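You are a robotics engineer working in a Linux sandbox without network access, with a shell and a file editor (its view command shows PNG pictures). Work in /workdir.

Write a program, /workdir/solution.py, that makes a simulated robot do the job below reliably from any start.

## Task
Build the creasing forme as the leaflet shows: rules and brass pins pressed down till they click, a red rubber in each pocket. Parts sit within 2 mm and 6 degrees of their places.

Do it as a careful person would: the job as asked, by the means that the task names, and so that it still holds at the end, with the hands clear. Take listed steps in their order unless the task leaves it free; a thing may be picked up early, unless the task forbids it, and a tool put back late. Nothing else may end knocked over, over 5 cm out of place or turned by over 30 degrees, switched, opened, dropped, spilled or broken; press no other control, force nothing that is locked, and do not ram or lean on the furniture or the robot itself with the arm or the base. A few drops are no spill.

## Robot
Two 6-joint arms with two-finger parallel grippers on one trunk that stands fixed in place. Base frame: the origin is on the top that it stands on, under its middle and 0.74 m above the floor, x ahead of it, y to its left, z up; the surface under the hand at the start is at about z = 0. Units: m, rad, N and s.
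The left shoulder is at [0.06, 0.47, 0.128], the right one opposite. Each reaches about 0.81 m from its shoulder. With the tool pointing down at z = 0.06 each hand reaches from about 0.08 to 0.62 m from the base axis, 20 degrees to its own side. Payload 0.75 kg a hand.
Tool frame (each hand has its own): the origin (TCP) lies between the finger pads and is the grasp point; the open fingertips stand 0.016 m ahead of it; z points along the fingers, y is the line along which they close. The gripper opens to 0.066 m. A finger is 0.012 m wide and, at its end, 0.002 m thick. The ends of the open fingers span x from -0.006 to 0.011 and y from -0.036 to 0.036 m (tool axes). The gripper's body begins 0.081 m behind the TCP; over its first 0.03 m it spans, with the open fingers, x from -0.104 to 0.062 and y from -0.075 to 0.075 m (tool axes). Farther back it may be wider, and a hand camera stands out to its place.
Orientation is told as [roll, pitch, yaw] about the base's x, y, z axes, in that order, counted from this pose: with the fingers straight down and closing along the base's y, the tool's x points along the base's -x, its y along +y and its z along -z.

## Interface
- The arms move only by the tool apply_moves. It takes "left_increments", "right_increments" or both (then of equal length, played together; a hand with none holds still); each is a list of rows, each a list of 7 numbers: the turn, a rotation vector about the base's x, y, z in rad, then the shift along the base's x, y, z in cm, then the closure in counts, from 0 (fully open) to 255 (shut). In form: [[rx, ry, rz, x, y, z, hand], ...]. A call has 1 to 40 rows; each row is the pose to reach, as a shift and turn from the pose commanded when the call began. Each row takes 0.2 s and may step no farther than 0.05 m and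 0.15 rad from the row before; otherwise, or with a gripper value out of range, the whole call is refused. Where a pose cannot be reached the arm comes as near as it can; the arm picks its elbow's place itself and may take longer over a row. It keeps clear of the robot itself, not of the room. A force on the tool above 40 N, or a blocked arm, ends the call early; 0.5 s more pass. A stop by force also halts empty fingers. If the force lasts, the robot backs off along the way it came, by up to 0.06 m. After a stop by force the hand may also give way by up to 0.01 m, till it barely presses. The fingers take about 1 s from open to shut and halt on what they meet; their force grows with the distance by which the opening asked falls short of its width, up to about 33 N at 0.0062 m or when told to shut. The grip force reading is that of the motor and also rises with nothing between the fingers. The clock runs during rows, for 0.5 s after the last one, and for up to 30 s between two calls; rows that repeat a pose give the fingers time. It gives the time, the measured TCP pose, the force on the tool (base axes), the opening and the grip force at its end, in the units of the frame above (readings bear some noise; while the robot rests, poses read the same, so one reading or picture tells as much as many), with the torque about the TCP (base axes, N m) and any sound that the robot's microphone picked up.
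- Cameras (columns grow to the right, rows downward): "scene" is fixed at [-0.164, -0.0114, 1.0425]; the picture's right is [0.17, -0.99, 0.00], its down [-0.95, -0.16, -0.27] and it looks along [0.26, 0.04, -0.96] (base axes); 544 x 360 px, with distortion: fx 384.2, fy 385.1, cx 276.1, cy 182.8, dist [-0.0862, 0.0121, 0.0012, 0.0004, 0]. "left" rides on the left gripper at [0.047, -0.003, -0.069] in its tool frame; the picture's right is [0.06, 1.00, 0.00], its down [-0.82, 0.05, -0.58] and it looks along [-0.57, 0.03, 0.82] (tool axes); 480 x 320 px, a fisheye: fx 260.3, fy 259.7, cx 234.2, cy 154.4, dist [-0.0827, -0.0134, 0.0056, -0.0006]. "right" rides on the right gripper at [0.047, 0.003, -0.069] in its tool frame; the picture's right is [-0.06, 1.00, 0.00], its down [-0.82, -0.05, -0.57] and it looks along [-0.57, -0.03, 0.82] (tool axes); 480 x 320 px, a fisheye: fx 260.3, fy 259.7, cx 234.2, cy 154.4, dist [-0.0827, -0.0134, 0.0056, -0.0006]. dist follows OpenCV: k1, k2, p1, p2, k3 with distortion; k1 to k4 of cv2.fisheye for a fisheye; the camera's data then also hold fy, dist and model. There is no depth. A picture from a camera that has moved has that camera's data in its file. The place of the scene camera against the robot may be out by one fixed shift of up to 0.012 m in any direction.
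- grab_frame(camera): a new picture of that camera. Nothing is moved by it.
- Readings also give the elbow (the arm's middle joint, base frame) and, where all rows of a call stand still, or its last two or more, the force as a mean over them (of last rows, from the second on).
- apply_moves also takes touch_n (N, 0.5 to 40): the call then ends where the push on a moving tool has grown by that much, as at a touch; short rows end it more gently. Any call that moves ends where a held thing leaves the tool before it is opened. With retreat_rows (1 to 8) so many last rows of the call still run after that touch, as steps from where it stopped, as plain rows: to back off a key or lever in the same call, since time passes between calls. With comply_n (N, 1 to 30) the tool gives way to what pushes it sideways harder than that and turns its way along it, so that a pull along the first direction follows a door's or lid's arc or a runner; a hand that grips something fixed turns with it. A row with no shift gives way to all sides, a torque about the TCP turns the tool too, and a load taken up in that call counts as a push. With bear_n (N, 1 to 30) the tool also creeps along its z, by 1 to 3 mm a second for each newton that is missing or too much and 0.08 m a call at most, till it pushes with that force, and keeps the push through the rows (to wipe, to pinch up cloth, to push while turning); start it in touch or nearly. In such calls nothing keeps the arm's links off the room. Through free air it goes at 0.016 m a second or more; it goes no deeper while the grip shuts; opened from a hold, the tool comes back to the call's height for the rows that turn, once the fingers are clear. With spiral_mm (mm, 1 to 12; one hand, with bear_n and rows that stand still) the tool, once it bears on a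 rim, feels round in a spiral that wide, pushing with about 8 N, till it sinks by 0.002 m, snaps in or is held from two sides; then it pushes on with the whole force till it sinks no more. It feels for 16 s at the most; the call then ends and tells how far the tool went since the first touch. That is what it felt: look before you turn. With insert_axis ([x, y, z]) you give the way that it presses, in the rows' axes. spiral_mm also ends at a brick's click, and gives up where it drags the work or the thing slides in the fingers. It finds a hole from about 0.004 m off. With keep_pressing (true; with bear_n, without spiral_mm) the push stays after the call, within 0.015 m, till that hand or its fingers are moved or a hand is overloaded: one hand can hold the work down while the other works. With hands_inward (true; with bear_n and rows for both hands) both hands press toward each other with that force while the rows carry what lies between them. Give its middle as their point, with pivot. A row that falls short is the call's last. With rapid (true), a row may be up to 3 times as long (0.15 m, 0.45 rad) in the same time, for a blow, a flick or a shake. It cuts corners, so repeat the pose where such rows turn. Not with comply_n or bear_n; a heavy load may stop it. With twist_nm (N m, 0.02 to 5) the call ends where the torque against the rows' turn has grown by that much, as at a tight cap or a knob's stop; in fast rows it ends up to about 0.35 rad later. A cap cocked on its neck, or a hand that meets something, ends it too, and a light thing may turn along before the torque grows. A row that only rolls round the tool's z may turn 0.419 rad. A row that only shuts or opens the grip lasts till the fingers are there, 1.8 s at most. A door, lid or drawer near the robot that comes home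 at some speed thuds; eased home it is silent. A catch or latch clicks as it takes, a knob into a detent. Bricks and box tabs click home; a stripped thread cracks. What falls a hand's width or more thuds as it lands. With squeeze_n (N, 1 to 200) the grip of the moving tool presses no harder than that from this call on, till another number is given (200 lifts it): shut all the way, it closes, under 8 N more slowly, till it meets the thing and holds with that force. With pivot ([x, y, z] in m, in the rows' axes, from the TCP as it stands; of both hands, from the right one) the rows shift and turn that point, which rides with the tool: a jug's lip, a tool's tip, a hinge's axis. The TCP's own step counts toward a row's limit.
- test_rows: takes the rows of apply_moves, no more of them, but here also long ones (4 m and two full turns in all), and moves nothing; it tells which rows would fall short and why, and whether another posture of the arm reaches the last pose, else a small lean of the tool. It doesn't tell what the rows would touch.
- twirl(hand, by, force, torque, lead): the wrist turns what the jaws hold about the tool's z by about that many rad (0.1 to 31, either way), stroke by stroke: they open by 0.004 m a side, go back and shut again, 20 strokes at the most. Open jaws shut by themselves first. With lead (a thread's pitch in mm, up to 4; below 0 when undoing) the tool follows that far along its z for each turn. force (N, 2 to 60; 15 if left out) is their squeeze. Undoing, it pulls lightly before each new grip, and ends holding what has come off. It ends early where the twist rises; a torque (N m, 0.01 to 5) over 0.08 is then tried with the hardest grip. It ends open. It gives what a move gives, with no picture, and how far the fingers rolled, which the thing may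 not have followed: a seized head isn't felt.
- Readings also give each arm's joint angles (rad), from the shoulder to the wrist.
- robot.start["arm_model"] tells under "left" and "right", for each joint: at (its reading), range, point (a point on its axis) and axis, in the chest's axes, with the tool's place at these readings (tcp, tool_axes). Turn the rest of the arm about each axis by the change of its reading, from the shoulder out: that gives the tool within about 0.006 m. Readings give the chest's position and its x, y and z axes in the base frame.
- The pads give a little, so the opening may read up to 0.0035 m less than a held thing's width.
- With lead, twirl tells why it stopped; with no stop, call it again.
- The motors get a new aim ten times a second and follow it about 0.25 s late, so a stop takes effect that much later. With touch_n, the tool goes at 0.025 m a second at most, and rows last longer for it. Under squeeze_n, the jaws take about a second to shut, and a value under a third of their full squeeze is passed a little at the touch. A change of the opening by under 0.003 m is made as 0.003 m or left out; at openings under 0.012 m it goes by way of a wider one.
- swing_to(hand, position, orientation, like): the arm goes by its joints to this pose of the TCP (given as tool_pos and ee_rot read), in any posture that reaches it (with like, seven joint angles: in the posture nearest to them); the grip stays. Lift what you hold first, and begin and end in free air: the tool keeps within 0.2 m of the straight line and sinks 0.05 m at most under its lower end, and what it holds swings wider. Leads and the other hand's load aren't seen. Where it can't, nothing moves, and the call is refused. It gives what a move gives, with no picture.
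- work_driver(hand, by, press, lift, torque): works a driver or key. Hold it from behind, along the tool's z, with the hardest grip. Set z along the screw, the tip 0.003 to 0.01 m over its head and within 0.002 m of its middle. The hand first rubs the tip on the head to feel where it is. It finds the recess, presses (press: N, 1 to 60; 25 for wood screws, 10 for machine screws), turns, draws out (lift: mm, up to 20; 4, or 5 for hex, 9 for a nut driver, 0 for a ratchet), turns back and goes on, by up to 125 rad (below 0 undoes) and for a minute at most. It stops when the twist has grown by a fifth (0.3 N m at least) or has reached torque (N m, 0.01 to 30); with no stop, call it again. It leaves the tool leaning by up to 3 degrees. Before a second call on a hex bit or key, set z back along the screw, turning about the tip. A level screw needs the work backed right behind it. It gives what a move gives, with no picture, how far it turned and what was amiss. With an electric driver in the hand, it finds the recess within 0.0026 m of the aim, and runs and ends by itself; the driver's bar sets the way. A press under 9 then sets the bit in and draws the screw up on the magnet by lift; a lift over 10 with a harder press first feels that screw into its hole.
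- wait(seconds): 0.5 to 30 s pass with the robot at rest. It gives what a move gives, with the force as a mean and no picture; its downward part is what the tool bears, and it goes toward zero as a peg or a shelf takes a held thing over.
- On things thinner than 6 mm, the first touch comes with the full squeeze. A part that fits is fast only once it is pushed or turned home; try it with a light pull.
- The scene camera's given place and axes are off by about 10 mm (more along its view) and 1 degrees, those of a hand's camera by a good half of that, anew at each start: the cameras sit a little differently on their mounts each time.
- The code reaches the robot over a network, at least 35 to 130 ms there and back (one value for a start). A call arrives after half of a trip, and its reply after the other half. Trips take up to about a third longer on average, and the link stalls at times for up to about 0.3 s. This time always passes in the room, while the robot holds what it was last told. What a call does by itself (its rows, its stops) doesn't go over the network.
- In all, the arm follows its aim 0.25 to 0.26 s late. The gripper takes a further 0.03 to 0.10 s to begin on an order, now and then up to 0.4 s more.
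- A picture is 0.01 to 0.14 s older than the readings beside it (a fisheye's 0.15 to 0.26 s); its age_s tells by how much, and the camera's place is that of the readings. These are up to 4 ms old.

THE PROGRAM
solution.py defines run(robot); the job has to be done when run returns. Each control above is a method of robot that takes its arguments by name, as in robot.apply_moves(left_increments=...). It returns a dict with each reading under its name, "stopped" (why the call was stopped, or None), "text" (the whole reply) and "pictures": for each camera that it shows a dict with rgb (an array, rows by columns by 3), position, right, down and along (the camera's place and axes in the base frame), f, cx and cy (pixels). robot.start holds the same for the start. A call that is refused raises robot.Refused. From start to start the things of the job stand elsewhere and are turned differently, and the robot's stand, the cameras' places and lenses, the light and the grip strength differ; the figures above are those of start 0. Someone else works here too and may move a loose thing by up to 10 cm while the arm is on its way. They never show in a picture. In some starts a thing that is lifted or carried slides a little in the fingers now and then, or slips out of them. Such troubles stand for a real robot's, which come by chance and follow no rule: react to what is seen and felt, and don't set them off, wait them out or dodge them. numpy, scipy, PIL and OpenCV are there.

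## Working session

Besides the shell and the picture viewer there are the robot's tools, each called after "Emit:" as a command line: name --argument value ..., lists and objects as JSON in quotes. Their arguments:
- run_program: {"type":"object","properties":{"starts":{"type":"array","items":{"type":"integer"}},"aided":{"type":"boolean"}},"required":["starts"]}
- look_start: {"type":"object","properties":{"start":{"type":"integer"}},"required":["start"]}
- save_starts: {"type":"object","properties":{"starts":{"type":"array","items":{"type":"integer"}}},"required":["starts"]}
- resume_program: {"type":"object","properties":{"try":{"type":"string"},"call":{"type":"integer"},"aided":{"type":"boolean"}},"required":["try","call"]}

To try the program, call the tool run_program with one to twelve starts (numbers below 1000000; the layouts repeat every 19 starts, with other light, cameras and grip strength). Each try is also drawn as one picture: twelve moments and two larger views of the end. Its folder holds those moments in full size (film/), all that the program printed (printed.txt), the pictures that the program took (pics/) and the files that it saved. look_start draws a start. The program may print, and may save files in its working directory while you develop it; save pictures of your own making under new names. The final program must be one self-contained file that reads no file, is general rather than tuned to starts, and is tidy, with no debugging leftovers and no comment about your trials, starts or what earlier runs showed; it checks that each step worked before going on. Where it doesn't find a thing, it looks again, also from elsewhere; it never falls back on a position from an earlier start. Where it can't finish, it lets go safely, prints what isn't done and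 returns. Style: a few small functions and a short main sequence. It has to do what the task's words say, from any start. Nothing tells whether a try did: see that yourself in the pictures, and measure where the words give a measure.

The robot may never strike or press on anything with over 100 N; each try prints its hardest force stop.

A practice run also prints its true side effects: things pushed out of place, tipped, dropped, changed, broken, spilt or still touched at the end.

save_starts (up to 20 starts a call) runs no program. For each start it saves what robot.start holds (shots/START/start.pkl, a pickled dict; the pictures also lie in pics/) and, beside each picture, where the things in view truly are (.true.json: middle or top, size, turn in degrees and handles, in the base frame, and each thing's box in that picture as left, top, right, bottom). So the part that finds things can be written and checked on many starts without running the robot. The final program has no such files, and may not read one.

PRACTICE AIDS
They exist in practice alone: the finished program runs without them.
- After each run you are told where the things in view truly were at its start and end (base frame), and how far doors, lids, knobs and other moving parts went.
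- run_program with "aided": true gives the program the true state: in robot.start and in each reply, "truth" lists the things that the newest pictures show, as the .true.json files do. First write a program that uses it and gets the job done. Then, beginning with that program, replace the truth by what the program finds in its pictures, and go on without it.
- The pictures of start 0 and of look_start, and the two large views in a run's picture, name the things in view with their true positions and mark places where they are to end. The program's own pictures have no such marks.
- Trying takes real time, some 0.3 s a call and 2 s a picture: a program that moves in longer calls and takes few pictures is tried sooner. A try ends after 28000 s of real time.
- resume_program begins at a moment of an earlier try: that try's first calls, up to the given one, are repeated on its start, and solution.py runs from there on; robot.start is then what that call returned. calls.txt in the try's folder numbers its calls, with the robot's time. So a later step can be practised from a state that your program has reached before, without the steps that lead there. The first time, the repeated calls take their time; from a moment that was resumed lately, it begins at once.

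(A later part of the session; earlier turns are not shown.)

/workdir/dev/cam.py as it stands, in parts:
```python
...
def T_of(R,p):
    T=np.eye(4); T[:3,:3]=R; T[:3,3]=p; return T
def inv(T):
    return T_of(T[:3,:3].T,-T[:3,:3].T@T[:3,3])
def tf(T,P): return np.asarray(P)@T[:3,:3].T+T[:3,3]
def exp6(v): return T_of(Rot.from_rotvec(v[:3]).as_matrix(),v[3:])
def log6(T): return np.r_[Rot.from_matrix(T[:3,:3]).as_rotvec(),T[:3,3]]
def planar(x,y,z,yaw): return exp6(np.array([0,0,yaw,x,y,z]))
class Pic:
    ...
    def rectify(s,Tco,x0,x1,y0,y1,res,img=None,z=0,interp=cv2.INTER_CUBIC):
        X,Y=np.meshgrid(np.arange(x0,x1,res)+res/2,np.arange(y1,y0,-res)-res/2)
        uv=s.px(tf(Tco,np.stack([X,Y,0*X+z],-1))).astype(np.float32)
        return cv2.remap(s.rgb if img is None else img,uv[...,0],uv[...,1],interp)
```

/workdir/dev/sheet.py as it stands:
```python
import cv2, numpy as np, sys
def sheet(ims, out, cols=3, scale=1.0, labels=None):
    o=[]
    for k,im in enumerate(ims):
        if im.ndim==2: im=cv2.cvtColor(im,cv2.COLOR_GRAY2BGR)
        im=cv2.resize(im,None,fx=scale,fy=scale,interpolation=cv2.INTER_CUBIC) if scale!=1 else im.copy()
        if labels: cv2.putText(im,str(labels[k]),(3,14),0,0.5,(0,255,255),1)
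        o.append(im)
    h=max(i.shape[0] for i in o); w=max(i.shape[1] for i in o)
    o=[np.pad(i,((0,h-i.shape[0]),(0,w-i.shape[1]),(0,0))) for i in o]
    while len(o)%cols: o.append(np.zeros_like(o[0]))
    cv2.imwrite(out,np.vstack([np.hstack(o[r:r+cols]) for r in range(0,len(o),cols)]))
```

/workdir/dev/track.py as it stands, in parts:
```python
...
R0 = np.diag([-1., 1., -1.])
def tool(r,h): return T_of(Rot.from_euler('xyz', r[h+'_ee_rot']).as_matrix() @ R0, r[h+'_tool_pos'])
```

```bash
cd /workdir; cat > dev/kin.py <<'EOF'
from cam import *
J6=[0,1,3,4,5,6]
class Kin:
    def __init__(s,start,h):
        m=start['arm_model'][h]; s.q0=np.array(m['at'])[J6]; s.ax=np.array(m['axis'])[J6]; s.ax/=np.linalg.norm(s.ax,axis=1)[:,None]
        s.pt=np.array(m['point'])[J6]+[0,0,0.128]; s.rng=np.array(m['range'])[J6]
        U,_,V=np.linalg.svd(np.array(m['tool_axes']).T); s.T0=T_of(U@V,np.array(m['tcp'])+[0,0,0.128])
    def fk(s,q,jac=False):
        T=np.eye(4); A=[];P=[]
        for a,p,d in zip(s.ax,s.pt,q-s.q0):
            A.append(T[:3,:3]@a); P.append(tf(T,p))
            R=Rot.from_rotvec(a*d).as_matrix(); T=T@T_of(R,p-R@p)
        T=T@s.T0
        if not jac: return T
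        A=np.array(A); return T,np.vstack([A.T,np.cross(A,T[:3,3]-np.array(P)).T])
    def ik(s,T,q):
        q=np.array(q,float)
        for _ in range(30):
            C,J=s.fk(q,True); e=np.r_[Rot.from_matrix(T[:3,:3]@C[:3,:3].T).as_rotvec(),T[:3,3]-C[:3,3]]
            d=np.linalg.solve(J.T@J+1e-8*np.eye(6),J.T@e); q+=d/max(1,abs(d).max()/0.3)
            if abs(d).max()<1e-7: break
        return q
EOF
cat > dev/an3.py <<'EOF'
import sys; sys.path.insert(0,'dev')
from track import *; from kin import *
import pickle
np.set_printoptions(precision=1,suppress=True,linewidth=200)
L=pickle.load(open('runs/004_start0/log.pkl','rb')); S=pickle.load(open('shots/0/start.pkl','rb'))
K=Kin(S,'left'); C=T_of(R0,[.17,.04,.07]); A=[];B=[]
for k,l in enumerate(L):
    t=l[0]
    if t[:2]=='ax': C[int(t[2]),3]+=0.0015*int(t[3:])
    if t[:3]=='yaw': C[:3,:3]=Rot.from_rotvec([0,0,.005*int(t[3:])]).as_matrix()@C[:3,:3]
    r=l[3]; qr=np.array(r['left_joint angles'])[J6]; q=K.ik(tool(r,'left'),qr); qc=K.ik(C,q)
    J=K.fk(q,True)[1]; tau=J.T@np.r_[r['left_torque'],r['left_ft_force']]
    if k==0: q0=q; print((q-qr)*1000)
    A.append(qc-q);B.append(tau)
    if k%2==0: print('%6s'%t,'q',(q-q0)*1000,'e',(qc-q)*1000,'tau*10',tau*10)
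A=np.array(A);B=np.array(B)
for j in range(6): print(j,np.polyfit(A[:,j],B[:,j],1)*[1,10],np.corrcoef(A[:,j],B[:,j])[0,1])
EOF
python3 dev/an3.py
```

```text
[ 1.1  0.   0.9 -0.7 -0.1  1.2]
     a q [0. 0. 0. 0. 0. 0.] e [ -3.9  22.3  -7.9  11.6   0.6 -10.2] tau*10 [  2.2 -20.1 -14.7   1.5   0.7  -0. ]
  rest q [-0.5  1.9  3.   1.3 -1.6 -0.9] e [ -3.4  20.4 -10.9  10.2   2.2  -9.3] tau*10 [  0.  -18.6 -13.7   0.3   0.5  -0.2]
 ax0+1 q [-3.6  3.6  2.9  0.8 -1.2 -2.9] e [ -6.8  21.1 -14.6  10.7   3.2 -13.9] tau*10 [  5.7 -11.6   3.6   3.9   9.9   0.7]
 ax0+1 q [-8.4  5.5  2.5  0.3 -0.7 -7.4] e [ -8.6  21.6 -17.9  11.2   4.2 -15.8] tau*10 [-0.4  4.4 31.1  0.7 19.9  0.3]
 ax0+1 q [-16.6   9.1  -0.4  -0.2   0.4 -15.4] e [ -6.9  20.4 -19.   11.7   4.5 -14.3] tau*10 [-1.4 11.  45.1  0.4 26.   0.5]
 ax0-1 q [-15.5   9.8  -1.2  -0.2   0.5 -14.3] e [ -1.5  17.3 -14.3  11.7   3.   -8.9] tau*10 [-3.8  0.7 19.2 -1.1 14.3 -0.1]
 ax0-1 q [-6.9  9.9 -0.3 -0.2 -0.5 -7.7] e [ -3.6  14.8 -11.3  11.8   2.5  -9. ] tau*10 [-2.7 -8.2 -4.6 -1.2  0.8 -0.2]
 ax0-1 q [-0.6  9.1  3.1 -0.5 -2.  -0.3] e [ -3.3  13.2 -11.   12.1   2.7  -9.9] tau*10 [ -0.8 -15.6 -22.8   0.   -7.4   0.1]
 ax0-1 q [ 6.3  9.7  8.7 -0.  -5.9  6.6] e [ -3.7  10.4 -13.   11.6   5.2 -10.2] tau*10 [ -5.  -12.1 -19.2  -1.4  -6.2  -0. ]
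 ax0-1 q [12.1 10.5  7.8 -0.5 -3.8 12.5] e [-2.8  7.4 -8.6 12.1  1.8 -9.5] tau*10 [ -4.6  -9.7 -16.2  -1.5  -6.6  -0. ]
 ax0+1 q [10.1 10.2  8.3 -0.5 -4.  12.6] e [ -7.5   9.9 -12.6  12.1   3.3 -16.2] tau*10 [ 3.2 -6.8 -9.7  2.4 -2.8  0.5]
 ax0+1 q [ 4.2  9.9  8.7 -0.5 -4.2  6.7] e [ -8.2  12.4 -16.6  12.1   4.8 -16.8] tau*10 [ 1.7  0.6 10.6  1.5  7.5  0.6]
 ax1+1 q [ 2.1  9.7 15.3  0.3 -5.2  4.3] e [ -7.7   3.8  -9.   11.3   0.5 -16.2] tau*10 [  2.6  -9.8 -28.7   1.3 -14.2   0.4]
 ax1+1 q [ -0.5  10.   27.1   0.5 -10.2   0.6] e [ -6.8  -5.4  -6.7  11.1   0.2 -14.2] tau*10 [  2.8  -9.6 -36.6   1.5 -19.4   0.4]
 ax1+1 q [ -1.9  10.   42.6   0.2 -16.5   0.5] e [ -7.2 -14.2  -8.2  11.4   1.4 -15.8] tau*10 [  5.6  -5.9 -43.5   2.8 -26.    0.3]
 ax1-1 q [ -1.2   8.4  44.   -1.4 -18.7   1.9] e [ -6.1  -3.8 -23.6  12.9   8.7 -15.5] tau*10 [ 0.1 24.6 27.7  0.7  7.6  0.2]
 ax1-1 q [ -0.5   8.3  27.7  -0.8 -12.4   2.2] e [ -5.1   5.2 -21.4  12.4   7.7 -14.1] tau*10 [ 1.2 15.8 31.3  0.6 12.9 -0.3]
 ax1-1 q [-0.7  8.3 14.5 -1.1 -6.6  0.9] e [ -3.2  14.  -22.4  12.6   7.2 -11.1] tau*10 [ 0.8 12.5 39.4  0.5 20.6  0.1]
 ax1-1 q [ 1.2 12.8 -5.  -0.3  1.4  1.4] e [ -3.4  18.4 -17.3  11.8   4.7  -9.9] tau*10 [-4.2  5.9 38.9 -1.6 23.1 -0.5]
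 ax1-1 q [  2.4  21.4 -16.5  -0.3   4.3   2.5] e [ -3.   18.8 -20.3  11.8   7.2  -9.4] tau*10 [-3.1  9.6 42.3 -0.9 24.2 -0.2]
 ax1+1 q [  2.4  21.6 -16.4  -0.3   4.    2.5] e [ -4.6   9.7  -5.9  11.8   2.  -11. ] tau*10 [ -2.2 -17.9 -22.4  -0.8  -7.4  -0. ]
 ax1+1 q [ 1.7 20.2  2.9  1.1 -2.1  1.5] e [ -5.6   2.2 -10.8  10.5   2.7 -11.7] tau*10 [  0.7  -5.5 -28.    0.4 -15.6  -0. ]
 ax2+1 q [ 3.  21.2  1.9 -1.   1.4  3.6] e [ -6.9  -2.7 -14.6  12.6   7.7 -13.8] tau*10 [-0.9  4.5  3.2  0.2 -2.2  0.2]
 ax2+1 q [ 2.7 20.1  2.  -0.7  9.7  3.2] e [ -6.6  -5.2 -19.5  12.2   8.  -13.3] tau*10 [ 2.5 22.1 18.1  1.2  0.9  0.3]
 ax2+1 q [ 2.6 20.   0.  -0.9 16.9  2.1] e [ -6.5  -8.8 -22.6  12.5   9.5 -12.3] tau*10 [ 1.1 18.5 17.   1.4  1.9  0.3]
 ax2-1 q [ 2.4 18.6 -2.8 -0.7 16.1  2.8] e [ -6.3  -3.7 -14.7  12.2   1.7 -13. ] tau*10 [ 0.6  8.9  1.5  0.3 -0.8  0.1]
 ax2-1 q [ 2.2 18.7 -2.8 -0.7  7.6  2.6] e [ -6.1  -0.2  -9.9  12.3   1.5 -12.8] tau*10 [ -1.4  -7.2 -24.7  -0.4 -12.3  -0.1]
 ax2-1 q [ 2.1 19.5  3.3 -1.3 -1.3  2.8] e [ -6.    2.9 -11.2  12.9   2.  -13. ] tau*10 [  2.1  -9.  -29.9   0.9 -15.5   0.3]
 ax2-1 q [ 2.  18.3  7.   0.2 -9.7  2.2] e [ -5.9   7.9 -10.2  11.3   1.8 -12.4] tau*10 [  0.5 -19.2 -30.3   0.3 -10.8   0.1]
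 ax2-1 q [  2.1  18.6   9.3  -0.6 -17.7   1.6] e [ -6.   11.5  -8.   12.2   1.3 -11.8] tau*10 [  2.8 -19.3 -22.    1.6  -5.    0.3]
 ax2+1 q [  1.9  18.1  11.2  -0.6 -19.1   1.5] e [ -5.8   8.1 -14.4  12.2  11.2 -11.7] tau*10 [ -1.1  -5.8 -12.8  -0.2  -8.5   0.3]
 ax2+1 q [ 2.3 19.3  9.4 -2.4 -7.5  3.6] e [ -6.3   3.1 -17.3  13.9   8.1 -13.8] tau*10 [-0.2 16.  22.9 -0.   7.  -0.4]
 yaw+1 q [ 2.  19.4  8.3 -0.2 -6.2  5.4] e [ -5.9   2.9 -16.3  11.8   6.8  -5.5] tau*10 [-0.5  3.1 -6.6 -1.2 -6.7 -0.3]
 yaw+1 q [ 1.6 18.9  8.9 -3.4 -6.7 15.2] e [ -5.5   3.4 -16.8  14.9   7.3  -5.4] tau*10 [ 1.6 -0.9 -7.8  0.3 -5.7 -0.1]
 yaw-1 q [ 1.9 19.1  8.6 -0.2 -6.  11.3] e [ -5.8   3.3 -16.5  11.8   6.6 -11.5] tau*10 [ 4.4 -1.  -7.   1.3 -4.9  0.3]
 yaw-1 q [ 1.9 19.   8.7 -0.3 -6.1  0.3] e [ -5.8   3.4 -16.6  11.8   6.7 -10.5] tau*10 [ 4.  -0.7 -6.9  0.8 -5.4 -0.2]
 yaw-1 q [ 1.5 17.5 10.1 -4.5 -6.9 -0.4] e [ -5.4   4.9 -18.   16.1   7.6 -19.8] tau*10 [-0.8  9.7 14.6  1.1  4.6  0.7]
 yaw-1 q [  1.2  18.3   8.4  -1.4  -5.5 -13.9] e [ -5.2   4.  -16.3  13.    6.1 -16.3] tau*10 [ 1.9  2.7 -5.2 -0.4 -5.5 -0.1]
 yaw+1 q [  1.2  17.9   8.7  -1.4  -5.4 -14. ] e [ -5.1   4.5 -16.6  13.    6.   -6.2] tau*10 [-1.9 -0.5 -6.9 -1.7 -5.  -0.1]
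 yaw+1 q [ 1.1 17.3  9.6  0.2 -7.3 -8.7] e [ -5.    5.  -17.5  11.4   7.9  -1.5] tau*10 [ 1.   6.8 -2.1 -0.6 -5.4 -0.4]
0 [-88.1  -4.8] -0.49579361536924665
1 [-47.7   2.1] -0.36130971861233946
2 [-402.6  -60.7] -0.8330047025867907
3 [-37.8   4.8] -0.295702143654452
4 [145.7  -7.7] 0.36487167845347973
5 [-5.4 -0.6] -0.6135328373940996
```

```bash
cd /workdir; python3 -c "
import sys; sys.path.insert(0,'dev')
from sheet import *; from cam import *
import pickle
L=pickle.load(open('runs/003_start0/log.pkl','rb'))
P=[Pic(l[2]['pictures'][l[1]]) for l in L]
sheet([P[15].rgb[:200,20:300,::-1],P[17].rgb[:200,100:380,::-1],P[18].rgb[:200,100:380,::-1],P[10].rgb[80:280,280:,::-1]],'v/a.png',2,3)
ims=[]
for i in (0,4,7,9,11,17):
    s=pickle.load(open(f'shots/{i}/start.pkl','rb')); p=Pic(s['pictures']['scene'])
    import json
    th=json.load(open(f'shots/{i}/pics/000_scene.true.json'))['things']
    for nm in ('long','medium'):
        q=[t for t in th if t['name'].startswith(nm)]; c=np.mean([t['centre'] for t in q],0)
        ims.append(p.rectify(inv(p.T)@planar(c[0],c[1],.02,np.radians(q[0]['yaw'])),-.12,.14,-.13,.11,0.001)[:,:,::-1])
sheet(ims,'v/b.png',6)
"
```

```text
(no output)
```

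View /workdir/v/a.png

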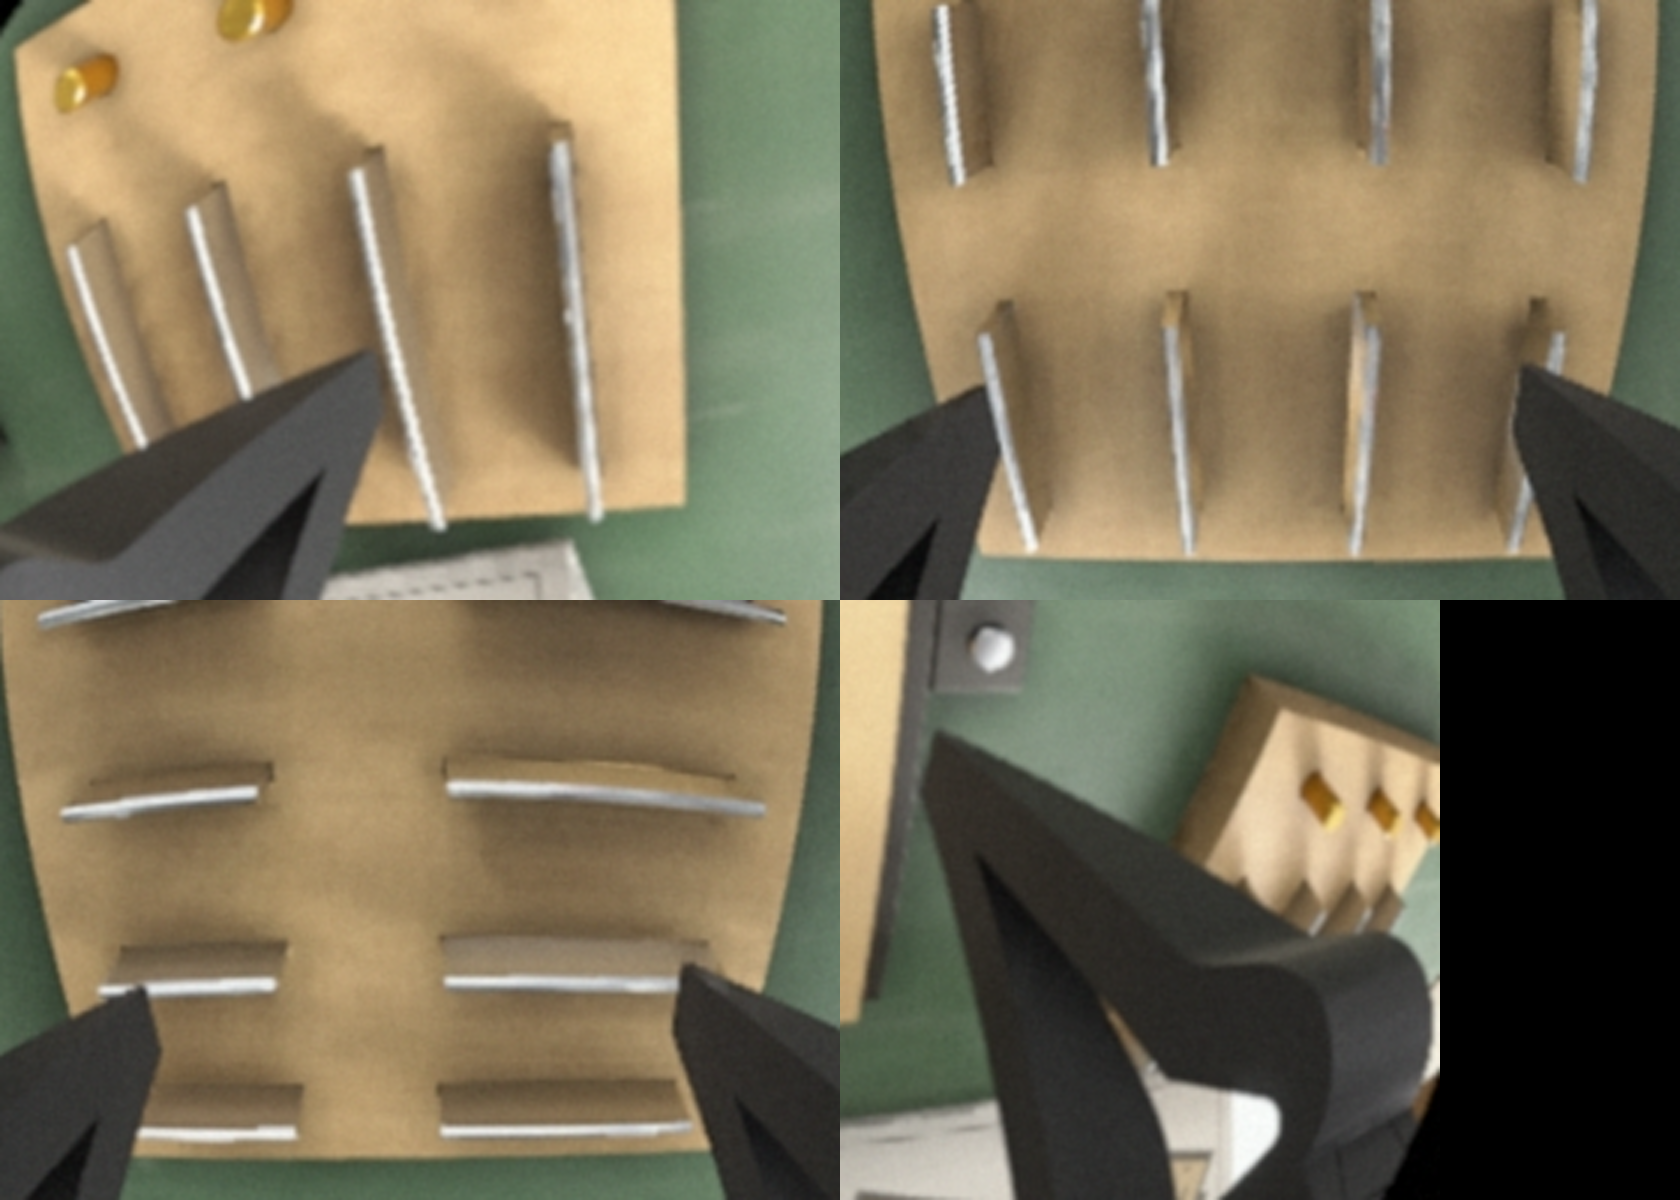

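View /workdir/v/b.png

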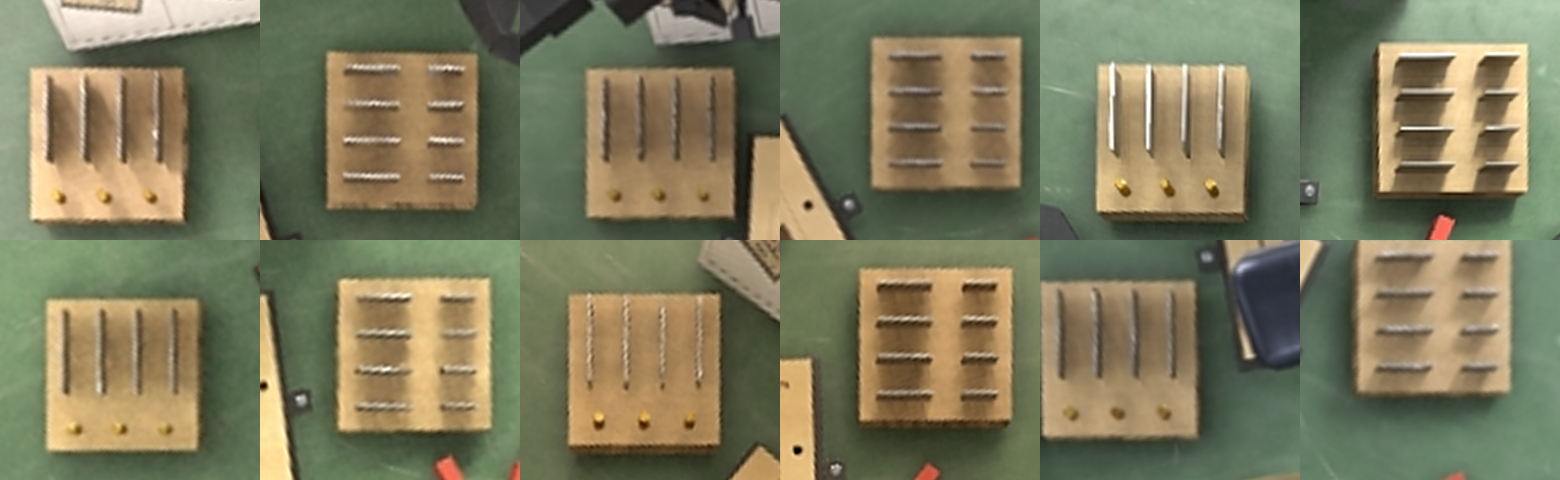

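```bash
cd /workdir; cat > dev/an4.py <<'EOF'
import sys; sys.path.insert(0,'dev')
from track import *; from kin import *
import pickle
from scipy.optimize import least_squares
np.set_printoptions(precision=2,suppress=True,linewidth=200)
L=pickle.load(open('runs/003_start0/log.pkl','rb')); S=pickle.load(open('shots/0/start.pkl','rb')); Ts=pickle.load(open('dev/f_T.pkl','rb'))
K=Kin(S,'left'); D=[]
for l,T in zip(L[6:14],Ts):
    p=Pic(l[2]['pictures']['left']); qr=np.array(l[3]['left_joint angles'])[J6]; Tt=tool(l[3],'left')
    X=inv(Tt)@p.T; print(log6(X)*[57.3,57.3,57.3,1e3,1e3,1e3], log6(inv(K.fk(qr))@Tt)*1000)
    D.append((K.ik(Tt,qr),X,T))
def f(v,pr=False):
    F=planar(v[0],v[1],v[2],v[3]); out=[]
    for q,X,T in D:
        e=log6(inv(K.fk(q+v[4:10])@X@exp6(v[10:16])@T)@F)
        out.append(e*[1/.003,1/.003,1/.003,1e3,1e3,1e3])
        if pr: print(e*[57.3,57.3,57.3,1e3,1e3,1e3])
    return np.r_[np.concatenate(out),v[4:10]/.04,v[10:13]/.01,v[13:16]/.005]
s=least_squares(f,np.r_[.16,0,.02,-1.57,np.zeros(12)]); f(s.x,True)
print(s.x[:3]*1000,np.degrees(s.x[3]),np.degrees(s.x[4:10]),np.degrees(s.x[10:13]),s.x[13:]*1000)
EOF
python3 dev/an4.py
```

```text
[-28.03 -26.53  83.63  47.3   -2.76 -67.96] [ 0.61  0.79 -1.5   0.18  0.21 -0.48]
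[-28.2  -26.45  83.62  47.04  -3.24 -68.01] [ 1.65  1.68  0.54  0.1  -0.54  0.21]
[-28.1  -26.54  83.64  46.88  -3.15 -68.03] [-0.63 -1.52 -0.64 -0.6  -0.04 -0.09]
[-28.11 -26.47  83.57  46.89  -3.26 -68.03] [ 0.68 -0.48  0.32 -0.37  0.01  0.27]
[-28.07 -26.51  83.57  47.52  -3.07 -67.9 ] [ 1.78 -0.23 -0.74 -0.12 -0.02 -0.37]
[-28.1  -26.53  83.69  47.61  -2.88 -67.98] [ 0.53  0.24 -0.24  0.04 -0.11  0.03]
[-28.1  -26.53  83.64  47.53  -2.64 -67.6 ] [-0.46  0.56 -0.06  0.2   0.2   0.  ]
[-28.1  -26.53  83.61  47.51  -2.89 -68.38] [-0.3   1.1   1.05  0.32 -0.14  0.51]
[ 0.21  0.05  0.01  0.69 -0.6  -0.27]
[-0.   -0.01  0.09 -0.23 -0.15 -0.43]
[-0.02 -0.02  0.04  0.19  0.45  0.1 ]
[-0.05 -0.02  0.03 -0.01 -0.12 -0.  ]
[-0.07  0.02 -0.1  -0.22 -3.85 -0.98]
[-0.03 -0.04 -0.03  0.76  0.27  0.79]
[-0.07 -0.01  0.05 -0.52  4.54  0.13]
[ 0.02  0.08 -0.08 -0.67 -0.55  0.65]
[195.69   6.44  11.92] -86.8860134653884 [-0.    1.73 -2.25 -4.06 -1.16 -0.86] [-0.31  0.35  0.28] [ 1.66 -4.42 -3.52]
```

```bash
cd /workdir; cat > dev/xlib2.py <<'EOF'
import pickle, time
R0 = np.diag([-1., 1., -1.])
LOG = []
OUT = open('out.txt', 'w')
def say(*a):
    with np.printoptions(precision=2, suppress=True, linewidth=200): print(*a, file=OUT, flush=True)
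def save(): pickle.dump(LOG, open('log.pkl', 'wb'))
class Arm:
    def __init__(s, robot, h):
        s.r = robot; s.h = h; s.K = Kin(robot.start, h); s.grip = 0; s.take(robot.start); s.qc = s.q.copy()
    def take(s, r):
        s.last = r; s.q = np.array(r[s.h + '_joint angles'])[J6]; s.F = np.array(r[s.h + '_ft_force']); s.T = tool(r, s.h); return r
    def swing(s, p, rpy):
        s.take(s.r.swing_to(hand=s.h, position=list(p), orientation=list(rpy)))
        s.qc = s.K.ik(T_of(Rot.from_euler('xyz', rpy).as_matrix() @ R0, p), s.q)
    def rows(s, qs, grip=None, **kw):
        C = s.K.fk(s.qc); rows = []
        if grip is not None: s.grip = grip
        for q in qs:
            T = s.K.fk(q); rows.append([*map(float, Rot.from_matrix(T[:3, :3] @ C[:3, :3].T).as_rotvec()), *map(float, 100 * (T[:3, 3] - C[:3, 3])), s.grip])
        s.qc = np.array(qs[-1])
        return s.take(s.r.apply_moves(**{s.h + '_increments': rows}, **kw))
    def line(s, T, step=.03):
        C = s.K.fk(s.qc); w = Rot.from_matrix(T[:3, :3] @ C[:3, :3].T).as_rotvec(); d = T[:3, 3] - C[:3, 3]
        n = int(max(1, np.ceil(np.linalg.norm(d) / step), np.ceil(np.linalg.norm(w) / .12))); qs = [s.qc]
        for k in range(1, n + 1): qs.append(s.K.ik(T_of(Rot.from_rotvec(w * k / n).as_matrix() @ C[:3, :3], C[:3, 3] + d * k / n), qs[-1]))
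        return qs[1:]
    def go(s, p, yaw=0, hold=1, grip=None, **kw):
        qs = s.line(planar(*p, yaw) @ T_of(R0, [0, 0, 0])); return s.rows(qs + qs[-1:] * hold, grip, **kw)
    def snap(s, tag):
        r = s.r.grab_frame(camera=s.h); LOG.append((tag, s.h, r, {k: v for k, v in s.last.items() if k != 'pictures'}, s.qc.copy())); return Pic(r['pictures'][s.h])
EOF
cat > dev/mk.sh <<'EOF'
#!/bin/bash
cd /workdir; cat dev/cam.py dev/kin.py dev/track.py dev/xlib2.py "$@" | grep -v '^from \(cam\|kin\|track\) import' > solution.py
EOF
chmod +x dev/mk.sh; cat > dev/e3.py <<'EOF'
def run(robot):
    A = {h: Arm(robot, h) for h in ('left', 'right')}
    for h, sg in (('right', -1), ('left', 1)):
        A[h].swing([.25, sg * .27, .22], [0, 0, 0])
    rec = []
    for h, sg in (('left', 1), ('right', -1)):
        a = A[h]
        a.go([.2, sg * .01, .15]); a.go([.15, sg * .0, .085])
        for g in (0, 64, 128, 170, 200, 230, 255, 0):
            r = a.rows([a.qc] * 4, g); a.snap('g%d' % g); say(h, g, r[h + '_opening'], r[h + '_grasp_force'])
        for P in ([.17, -sg * .05, .07], [.25, sg * .3, .09]):
            a.go(P); q0 = a.qc.copy(); amp = np.array([.012, .035, .02, .012, .014, .014])
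            seq = [0, 1, 1, 1, .5, 0, -.25, -.5, -.75, -1, -1, -1, -.5, 0, .25, .5, .75, 1, 0, 0, 0]
            for k in seq:
                r = a.rows([q0 + k * amp] * 3); say(h, k, 'e', (a.qc - a.q) * 1000, 'q', (a.q - q0) * 1000, a.F, r['clock'])
        a.go([.25, sg * .27, .22])
    save()
EOF
dev/mk.sh dev/e3.py
```

```text
(no output)
```

Emit:
run_program --starts '[0]' --aided true

```text
start 0: the program ran to its end; ended at 147 s after 128 calls; force stops 0; side effects: none; picture: runs/005_start0/film.png
truly, at the start (base frame, m): ejection rubber middle [0.04, -0.094, 0.009], turned -118.0 degrees; ejection rubber middle [0.039, -0.155, 0.009], turned -115.0 degrees; ejection rubber middle [-0.01, -0.278, 0.009], turned -51.0 degrees; ejection rubber middle [-0.005, -0.334, 0.009], turned -84.0 degrees; long creasing rule middle [0.297, 0.363, 0.022], turned -99.0 degrees; long creasing rule middle [0.292, 0.327, 0.022], turned -99.0 degrees; long creasing rule middle [0.286, 0.291, 0.022], turned -99.0 degrees; long creasing rule middle [0.281, 0.256, 0.022], turned -99.0 degrees; medium creasing rule middle [0.209, -0.238, 0.022], turned -108.0 degrees; medium creasing rule middle [0.243, -0.25, 0.022], turned -108.0 degrees; medium creasing rule middle [0.277, -0.261, 0.022], turned -108.0 degrees; medium creasing rule middle [0.312, -0.272, 0.022], turned -108.0 degrees; short creasing rule middle [0.186, -0.309, 0.022], turned -108.0 degrees; short creasing rule middle [0.22, -0.32, 0.022], turned -108.0 degrees; short creasing rule middle [0.254, -0.331, 0.022], turned -108.0 degrees; short creasing rule middle [0.289, -0.342, 0.022], turned -108.0 degrees
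truly, at the end (base frame, m): ejection rubber middle [0.04, -0.094, 0.009], turned -118.0 degrees; ejection rubber middle [0.039, -0.155, 0.009], turned -115.0 degrees; ejection rubber middle [-0.01, -0.278, 0.009], turned -51.0 degrees; ejection rubber middle [-0.005, -0.334, 0.009], turned -84.0 degrees; long creasing rule middle [0.297, 0.363, 0.022], turned -99.0 degrees; long creasing rule middle [0.292, 0.327, 0.022], turned -99.0 degrees; long creasing rule middle [0.286, 0.291, 0.022], turned -99.0 degrees; long creasing rule middle [0.281, 0.256, 0.022], turned -99.0 degrees; medium creasing rule middle [0.209, -0.238, 0.022], turned -108.0 degrees; medium creasing rule middle [0.243, -0.25, 0.022], turned -108.0 degrees; medium creasing rule middle [0.277, -0.261, 0.022], turned -108.0 degrees; medium creasing rule middle [0.312, -0.272, 0.022], turned -108.0 degrees; short creasing rule middle [0.186, -0.309, 0.022], turned -108.0 degrees; short creasing rule middle [0.22, -0.32, 0.022], turned -108.0 degrees; short creasing rule middle [0.254, -0.331, 0.022], turned -108.0 degrees; short creasing rule middle [0.289, -0.342, 0.022], turned -108.0 degrees
```

```bash
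cd /workdir; sed -n '1,50p;59,79p' runs/005_start0/out.txt | sed 's/  */ /g'; python3 -c "
import sys; sys.path.insert(0,'dev')
from sheet import *; from cam import *
import pickle
L=pickle.load(open('runs/005_start0/log.pkl','rb'))
P=[Pic(l[2]['pictures'][l[1]]) for l in L]
g=lambda i:(255*(i/255.)**.7).astype(np.uint8)
sheet([g(P[i].rgb[70:,40:440,::-1]) for i in (0,2,4,6,8,12)],'v/a.png',2,2)
"
```

```text
left 0 0.0659 0.1
left 64 0.0491 0.1
left 128 0.0331 0.0
left 170 0.0218 0.1
left 200 0.014 0.0
left 230 0.0059 0.0
left 255 0.0 26.1
left 0 0.0659 0.1
left 0 e [-0.79 -8.83 -4.97 -2.19 -5.35 1.22] q [ 0.79 8.83 4.97 2.19 5.35 -1.22] [-4.8 17.2 -1.8] 22.9
left 1 e [ 0.21 -2.83 -5.97 2.81 7.65 0.22] q [11.79 37.83 25.97 9.19 6.35 13.78] [-1.1 5.6 3. ] 24.1
left 1 e [ 0.21 -2.83 -7.97 2.81 5.65 0.22] q [11.79 37.83 27.97 9.19 8.35 13.78] [-1.5 7.3 1.1] 25.2
left 1 e [ 0.21 -2.83 -7.97 2.81 5.65 0.22] q [11.79 37.83 27.97 9.19 8.35 13.78] [-0.9 7.5 2.5] 26.4
left 0.5 e [ 1.21 -22.33 -14.97 -3.19 3.65 -1.78] q [ 4.79 39.83 24.97 9.19 3.35 8.78] [-2.5 9.2 -1.6] 27.5
left 0 e [ -0.79 -37.83 -15.97 -2.19 -1.35 0.22] q [ 0.79 37.83 15.97 2.19 1.35 -0.22] [ 0.2 0.3 -3.9] 28.7
left -0.25 e [ -1.79 -46.58 -11.97 -2.19 0.15 -3.28] q [-1.21 37.83 6.97 -0.81 -3.65 -0.22] [-1.3 0.9 -6.7] 29.8
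left -0.5 e [ -3.79 -54.33 -7.97 -2.19 -5.35 -6.78] q [-2.21 36.83 -2.03 -3.81 -1.65 -0.22] [ 0.4 -0.9 -6.9] 30.9
left -0.75 e [ -2.79 -52.08 -11.97 -1.19 -4.85 -2.28] q [-6.21 25.83 -3.03 -7.81 -5.65 -8.22] [ 1.5 -4.6 -6.8] 32.1
left -1 e [ -2.79 -51.83 -9.97 -2.19 -8.35 -3.78] q [ -9.21 16.83 -10.03 -9.81 -5.65 -10.22] [ 0.3 -3.4 -6.4] 33.2
left -1 e [ -2.79 -51.83 -7.97 -2.19 -7.35 -3.78] q [ -9.21 16.83 -12.03 -9.81 -6.65 -10.22] [-0.3 -4.8 -5.2] 34.4
left -1 e [ -2.79 -50.83 -7.97 -2.19 -7.35 -3.78] q [ -9.21 15.83 -12.03 -9.81 -6.65 -10.22] [ 0.7 -5.9 -5.9] 35.5
left -0.5 e [ 0.21 -33.33 -6.97 1.81 5.65 1.22] q [ -6.21 15.83 -3.03 -7.81 -12.65 -8.22] [ 1.6 -5.6 -1.7] 36.7
left 0 e [ 2.21 -15.83 -1.97 0.81 3.65 7.22] q [-2.21 15.83 1.97 -0.81 -3.65 -7.22] [ 2.6 -5.6 2.1] 37.8
left 0.25 e [ 0.21 -7.08 0.03 3.81 5.15 -2.28] q [ 2.79 15.83 4.97 -0.81 -1.65 5.78] [ 0.6 -1.5 3.8] 39.0
left 0.5 e [ 1.21 0.67 -8.97 -0.19 6.65 1.22] q [ 4.79 16.83 18.97 6.19 0.35 5.78] [-0.7 3.7 2.8] 40.1
left 0.75 e [ 1.21 -3.58 -5.97 2.81 5.15 1.72] q [ 7.79 29.83 20.97 6.19 5.35 8.78] [-1.2 4.5 0.9] 41.2
left 1 e [ 0.21 -1.83 -4.97 -1.19 3.65 3.22] q [11.79 36.83 24.97 13.19 10.35 10.78] [0.6 0.4 3.5] 42.5
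left 0 e [ -4.79 -37.83 -10.97 0.81 -3.35 -6.78] q [ 4.79 37.83 10.97 -0.81 3.35 6.78] [-1.5 3.7 -5.1] 43.7
left 0 e [ -4.79 -37.83 -10.97 0.81 -3.35 -6.78] q [ 4.79 37.83 10.97 -0.81 3.35 6.78] [-0.9 2.7 -4. ] 44.8
left 0 e [ -4.79 -36.83 -8.97 0.81 -3.35 -6.78] q [ 4.79 36.83 8.97 -0.81 3.35 6.78] [-1.3 1.6 -4.5] 46.0
left 0 e [ -5.32 -27.27 4.15 -1.36 -1.59 -6.45] q [ 5.32 27.27 -4.15 1.36 1.59 6.45] [ 7.2 -7.7 -2.7] 50.3
left 1 e [ 1.68 6.73 1.15 -1.36 0.41 2.55] q [10.32 28.27 18.85 13.36 13.59 11.45] [0.4 1.5 3.8] 51.4
left 1 e [ 1.68 4.73 1.15 -1.36 0.41 2.55] q [10.32 30.27 18.85 13.36 13.59 11.45] [-0.2 0.7 3.3] 52.6
left 1 e [ 1.68 4.73 0.15 -1.36 -1.59 2.55] q [10.32 30.27 19.85 13.36 15.59 11.45] [-0.3 1.5 4.5] 53.7
left 0.5 e [ -4.32 -12.77 -8.85 1.64 -6.59 -9.45] q [10.32 30.27 18.85 4.36 13.59 16.45] [-0.9 2.8 -3.1] 54.9
left 0 e [ -1.32 -25.27 -9.85 -4.36 -6.59 -2.45] q [ 1.32 25.27 9.85 4.36 6.59 2.45] [ 2.3 -4.1 -6.9] 56.0
left -0.25 e [ -4.32 -25.02 -9.85 -0.36 0.91 -2.95] q [ 1.32 16.27 4.85 -2.64 -4.41 -0.55] [ 2.3 -2.8 -6.6] 57.1
left -0.5 e [ -4.32 -28.77 -8.85 -0.36 -2.59 -6.45] q [-1.68 11.27 -1.15 -5.64 -4.41 -0.55] [ 1.6 -1.3 -8.5] 58.3
left -0.75 e [ -0.32 -26.52 -8.85 -3.36 -5.09 -2.95] q [-8.68 0.27 -6.15 -5.64 -5.41 -7.55] [ 1. -1.7 -7.7] 59.4
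left -1 e [ -3.32 -23.27 -10.85 -1.36 0.41 -1.45] q [ -8.68 -11.73 -9.15 -10.64 -14.41 -12.55] [ 3.7 -4.1 -5.2] 60.6
left -1 e [ -3.32 -23.27 -10.85 -1.36 0.41 -2.45] q [ -8.68 -11.73 -9.15 -10.64 -14.41 -11.55] [ 4.1 -3.7 -5.7] 61.7
left -1 e [ -3.32 -21.27 -10.85 -1.36 0.41 -2.45] q [ -8.68 -13.73 -9.15 -10.64 -14.41 -11.55] [ 4. -3.7 -4.3] 62.9
left -0.5 e [-2.32 -3.77 -0.85 1.64 -1.59 -1.45] q [ -3.68 -13.73 -9.15 -7.64 -5.41 -5.55] [ 2.1 -0.2 0.7] 64.0
left 0 e [-3.32 2.73 1.15 -1.36 -2.59 -2.45] q [ 3.32 -2.73 -1.15 1.36 2.59 2.45] [-2.1 1.3 2.7] 65.1
left 0.25 e [-0.32 6.48 -0.85 1.64 0.91 1.05] q [3.32 2.27 5.85 1.36 2.59 2.45] [-0.2 2.2 4. ] 66.3
left 0.5 e [ 0.68 -0.77 2.15 3.64 -1.59 2.55] q [ 5.32 18.27 7.85 2.36 8.59 4.45] [0. 0.2 2.6] 67.4
left 0.75 e [-1.32 0.98 -1.85 4.64 -1.09 -5.95] q [10.32 25.27 16.85 4.36 11.59 16.45] [-1.7 2.6 2.6] 68.6
left 1 e [-0.32 2.73 1.15 0.64 -1.59 -1.45] q [12.32 32.27 18.85 11.36 15.59 15.45] [-0.6 0.5 2.9] 69.7
left 0 e [ -3.32 -23.27 -11.85 -1.36 -8.59 -2.45] q [ 3.32 23.27 11.85 1.36 8.59 2.45] [ 3.2 -1.1 -6.2] 70.9
left 0 e [ -3.32 -23.27 -9.85 -1.36 -8.59 -2.45] q [ 3.32 23.27 9.85 1.36 8.59 2.45] [ 2.6 -2.4 -5.2] 72.0
left 0 e [ -3.32 -21.27 -9.85 -1.36 -8.59 -2.45] q [ 3.32 21.27 9.85 1.36 8.59 2.45] [ 3.7 -1.3 -6.2] 73.2
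right 0 e [-0.77 -9.64 -7.21 -1.26 -3.42 1.18] q [ 0.77 9.64 7.21 1.26 3.42 -1.18] [ -3.2 -13.9 0.1] 95.5
right 1 e [ 2.23 -9.64 8.79 3.74 -3.42 1.18] q [ 9.77 44.64 11.21 8.26 17.42 12.82] [ 0.6 -1.7 2.3] 96.6
right 1 e [ 2.23 -9.64 7.79 3.74 -3.42 1.18] q [ 9.77 44.64 12.21 8.26 17.42 12.82] [ 0.7 -2.6 2.5] 97.8
right 1 e [ 2.23 -9.64 7.79 3.74 -3.42 1.18] q [ 9.77 44.64 12.21 8.26 17.42 12.82] [ 0.2 -2.5 2.4] 98.9
right 0.5 e [ -3.77 -29.14 -2.21 -0.26 -6.42 -5.82] q [ 9.77 46.64 12.21 6.26 13.42 12.82] [-1.6 -3.3 -0.6] 100.0
right 0 e [ -2.77 -46.64 -5.21 0.74 -5.42 0.18] q [ 2.77 46.64 5.21 -0.74 5.42 -0.18] [ 1.3 7.6 -3.1] 101.2
right -0.25 e [ -0.77 -46.39 -9.21 -2.26 -1.92 1.68] q [-2.23 37.64 4.21 -0.74 -1.58 -5.18] [ 1.5 7.1 -4. ] 102.3
right -0.5 e [ -3.77 -45.14 -12.21 -2.26 3.58 -1.82] q [ -2.23 27.64 2.21 -3.74 -10.58 -5.18] [ 2.5 13. -3. ] 103.5
right -0.75 e [ -0.77 -49.89 -8.21 -5.26 -3.92 -2.32] q [-8.23 23.64 -6.79 -3.74 -6.58 -8.18] [ 0.7 4.8 -5.8] 104.6
right -1 e [ -2.77 -50.64 -8.21 -4.26 -7.42 -3.82] q [ -9.23 15.64 -11.79 -7.74 -6.58 -10.18] [-0.9 0.2 -6.6] 105.8
right -1 e [ -2.77 -50.64 -6.21 -4.26 -7.42 -3.82] q [ -9.23 15.64 -13.79 -7.74 -6.58 -10.18] [ 0.4 1.8 -6.4] 106.9
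right -1 e [ -2.77 -50.64 -6.21 -4.26 -7.42 -3.82] q [ -9.23 15.64 -13.79 -7.74 -6.58 -10.18] [-0.7 3.1 -6.1] 108.0
right -0.5 e [ 3.23 -31.14 -0.21 -0.26 1.58 3.18] q [ -9.23 13.64 -9.79 -5.74 -8.58 -10.18] [ 3.1 8.7 -0.5] 109.2
right 0 e [ 4.23 -13.64 4.79 0.74 1.58 7.18] q [-4.23 13.64 -4.79 -0.74 -1.58 -7.18] [0.7 4.8 3.5] 110.3
right 0.25 e [ 4.23 -9.89 4.79 0.74 -1.92 -0.32] q [-1.23 18.64 0.21 2.26 5.42 3.82] [-0.1 -2.4 2.7] 111.5
right 0.5 e [ 3.23 -10.14 4.79 -0.26 0.58 3.18] q [ 2.77 27.64 5.21 6.26 6.42 3.82] [ 0. -0.7 2.9] 112.6
right 0.75 e [ 3.23 -8.39 2.79 0.74 2.08 3.68] q [ 5.77 34.64 12.21 8.26 8.42 6.82] [1.2 2.3 4.1] 113.8
right 1 e [ 2.23 -8.64 -1.21 0.74 3.58 5.18] q [ 9.77 43.64 21.21 11.26 10.42 8.82] [-0.5 -6.2 1.4] 114.9
right 0 e [ -2.77 -43.64 -5.21 -2.26 -5.42 -5.82] q [ 2.77 43.64 5.21 2.26 5.42 5.82] [-2.1 -6. -6.1] 116.0
right 0 e [ -2.77 -43.64 -4.21 -2.26 -5.42 -5.82] q [ 2.77 43.64 4.21 2.26 5.42 5.82] [-2. -4.4 -5.7] 117.2
right 0 e [ -2.77 -41.64 -2.21 -2.26 -6.42 -5.82] q [ 2.77 41.64 2.21 2.26 6.42 5.82] [-1.2 -2.6 -5.5] 118.3
```

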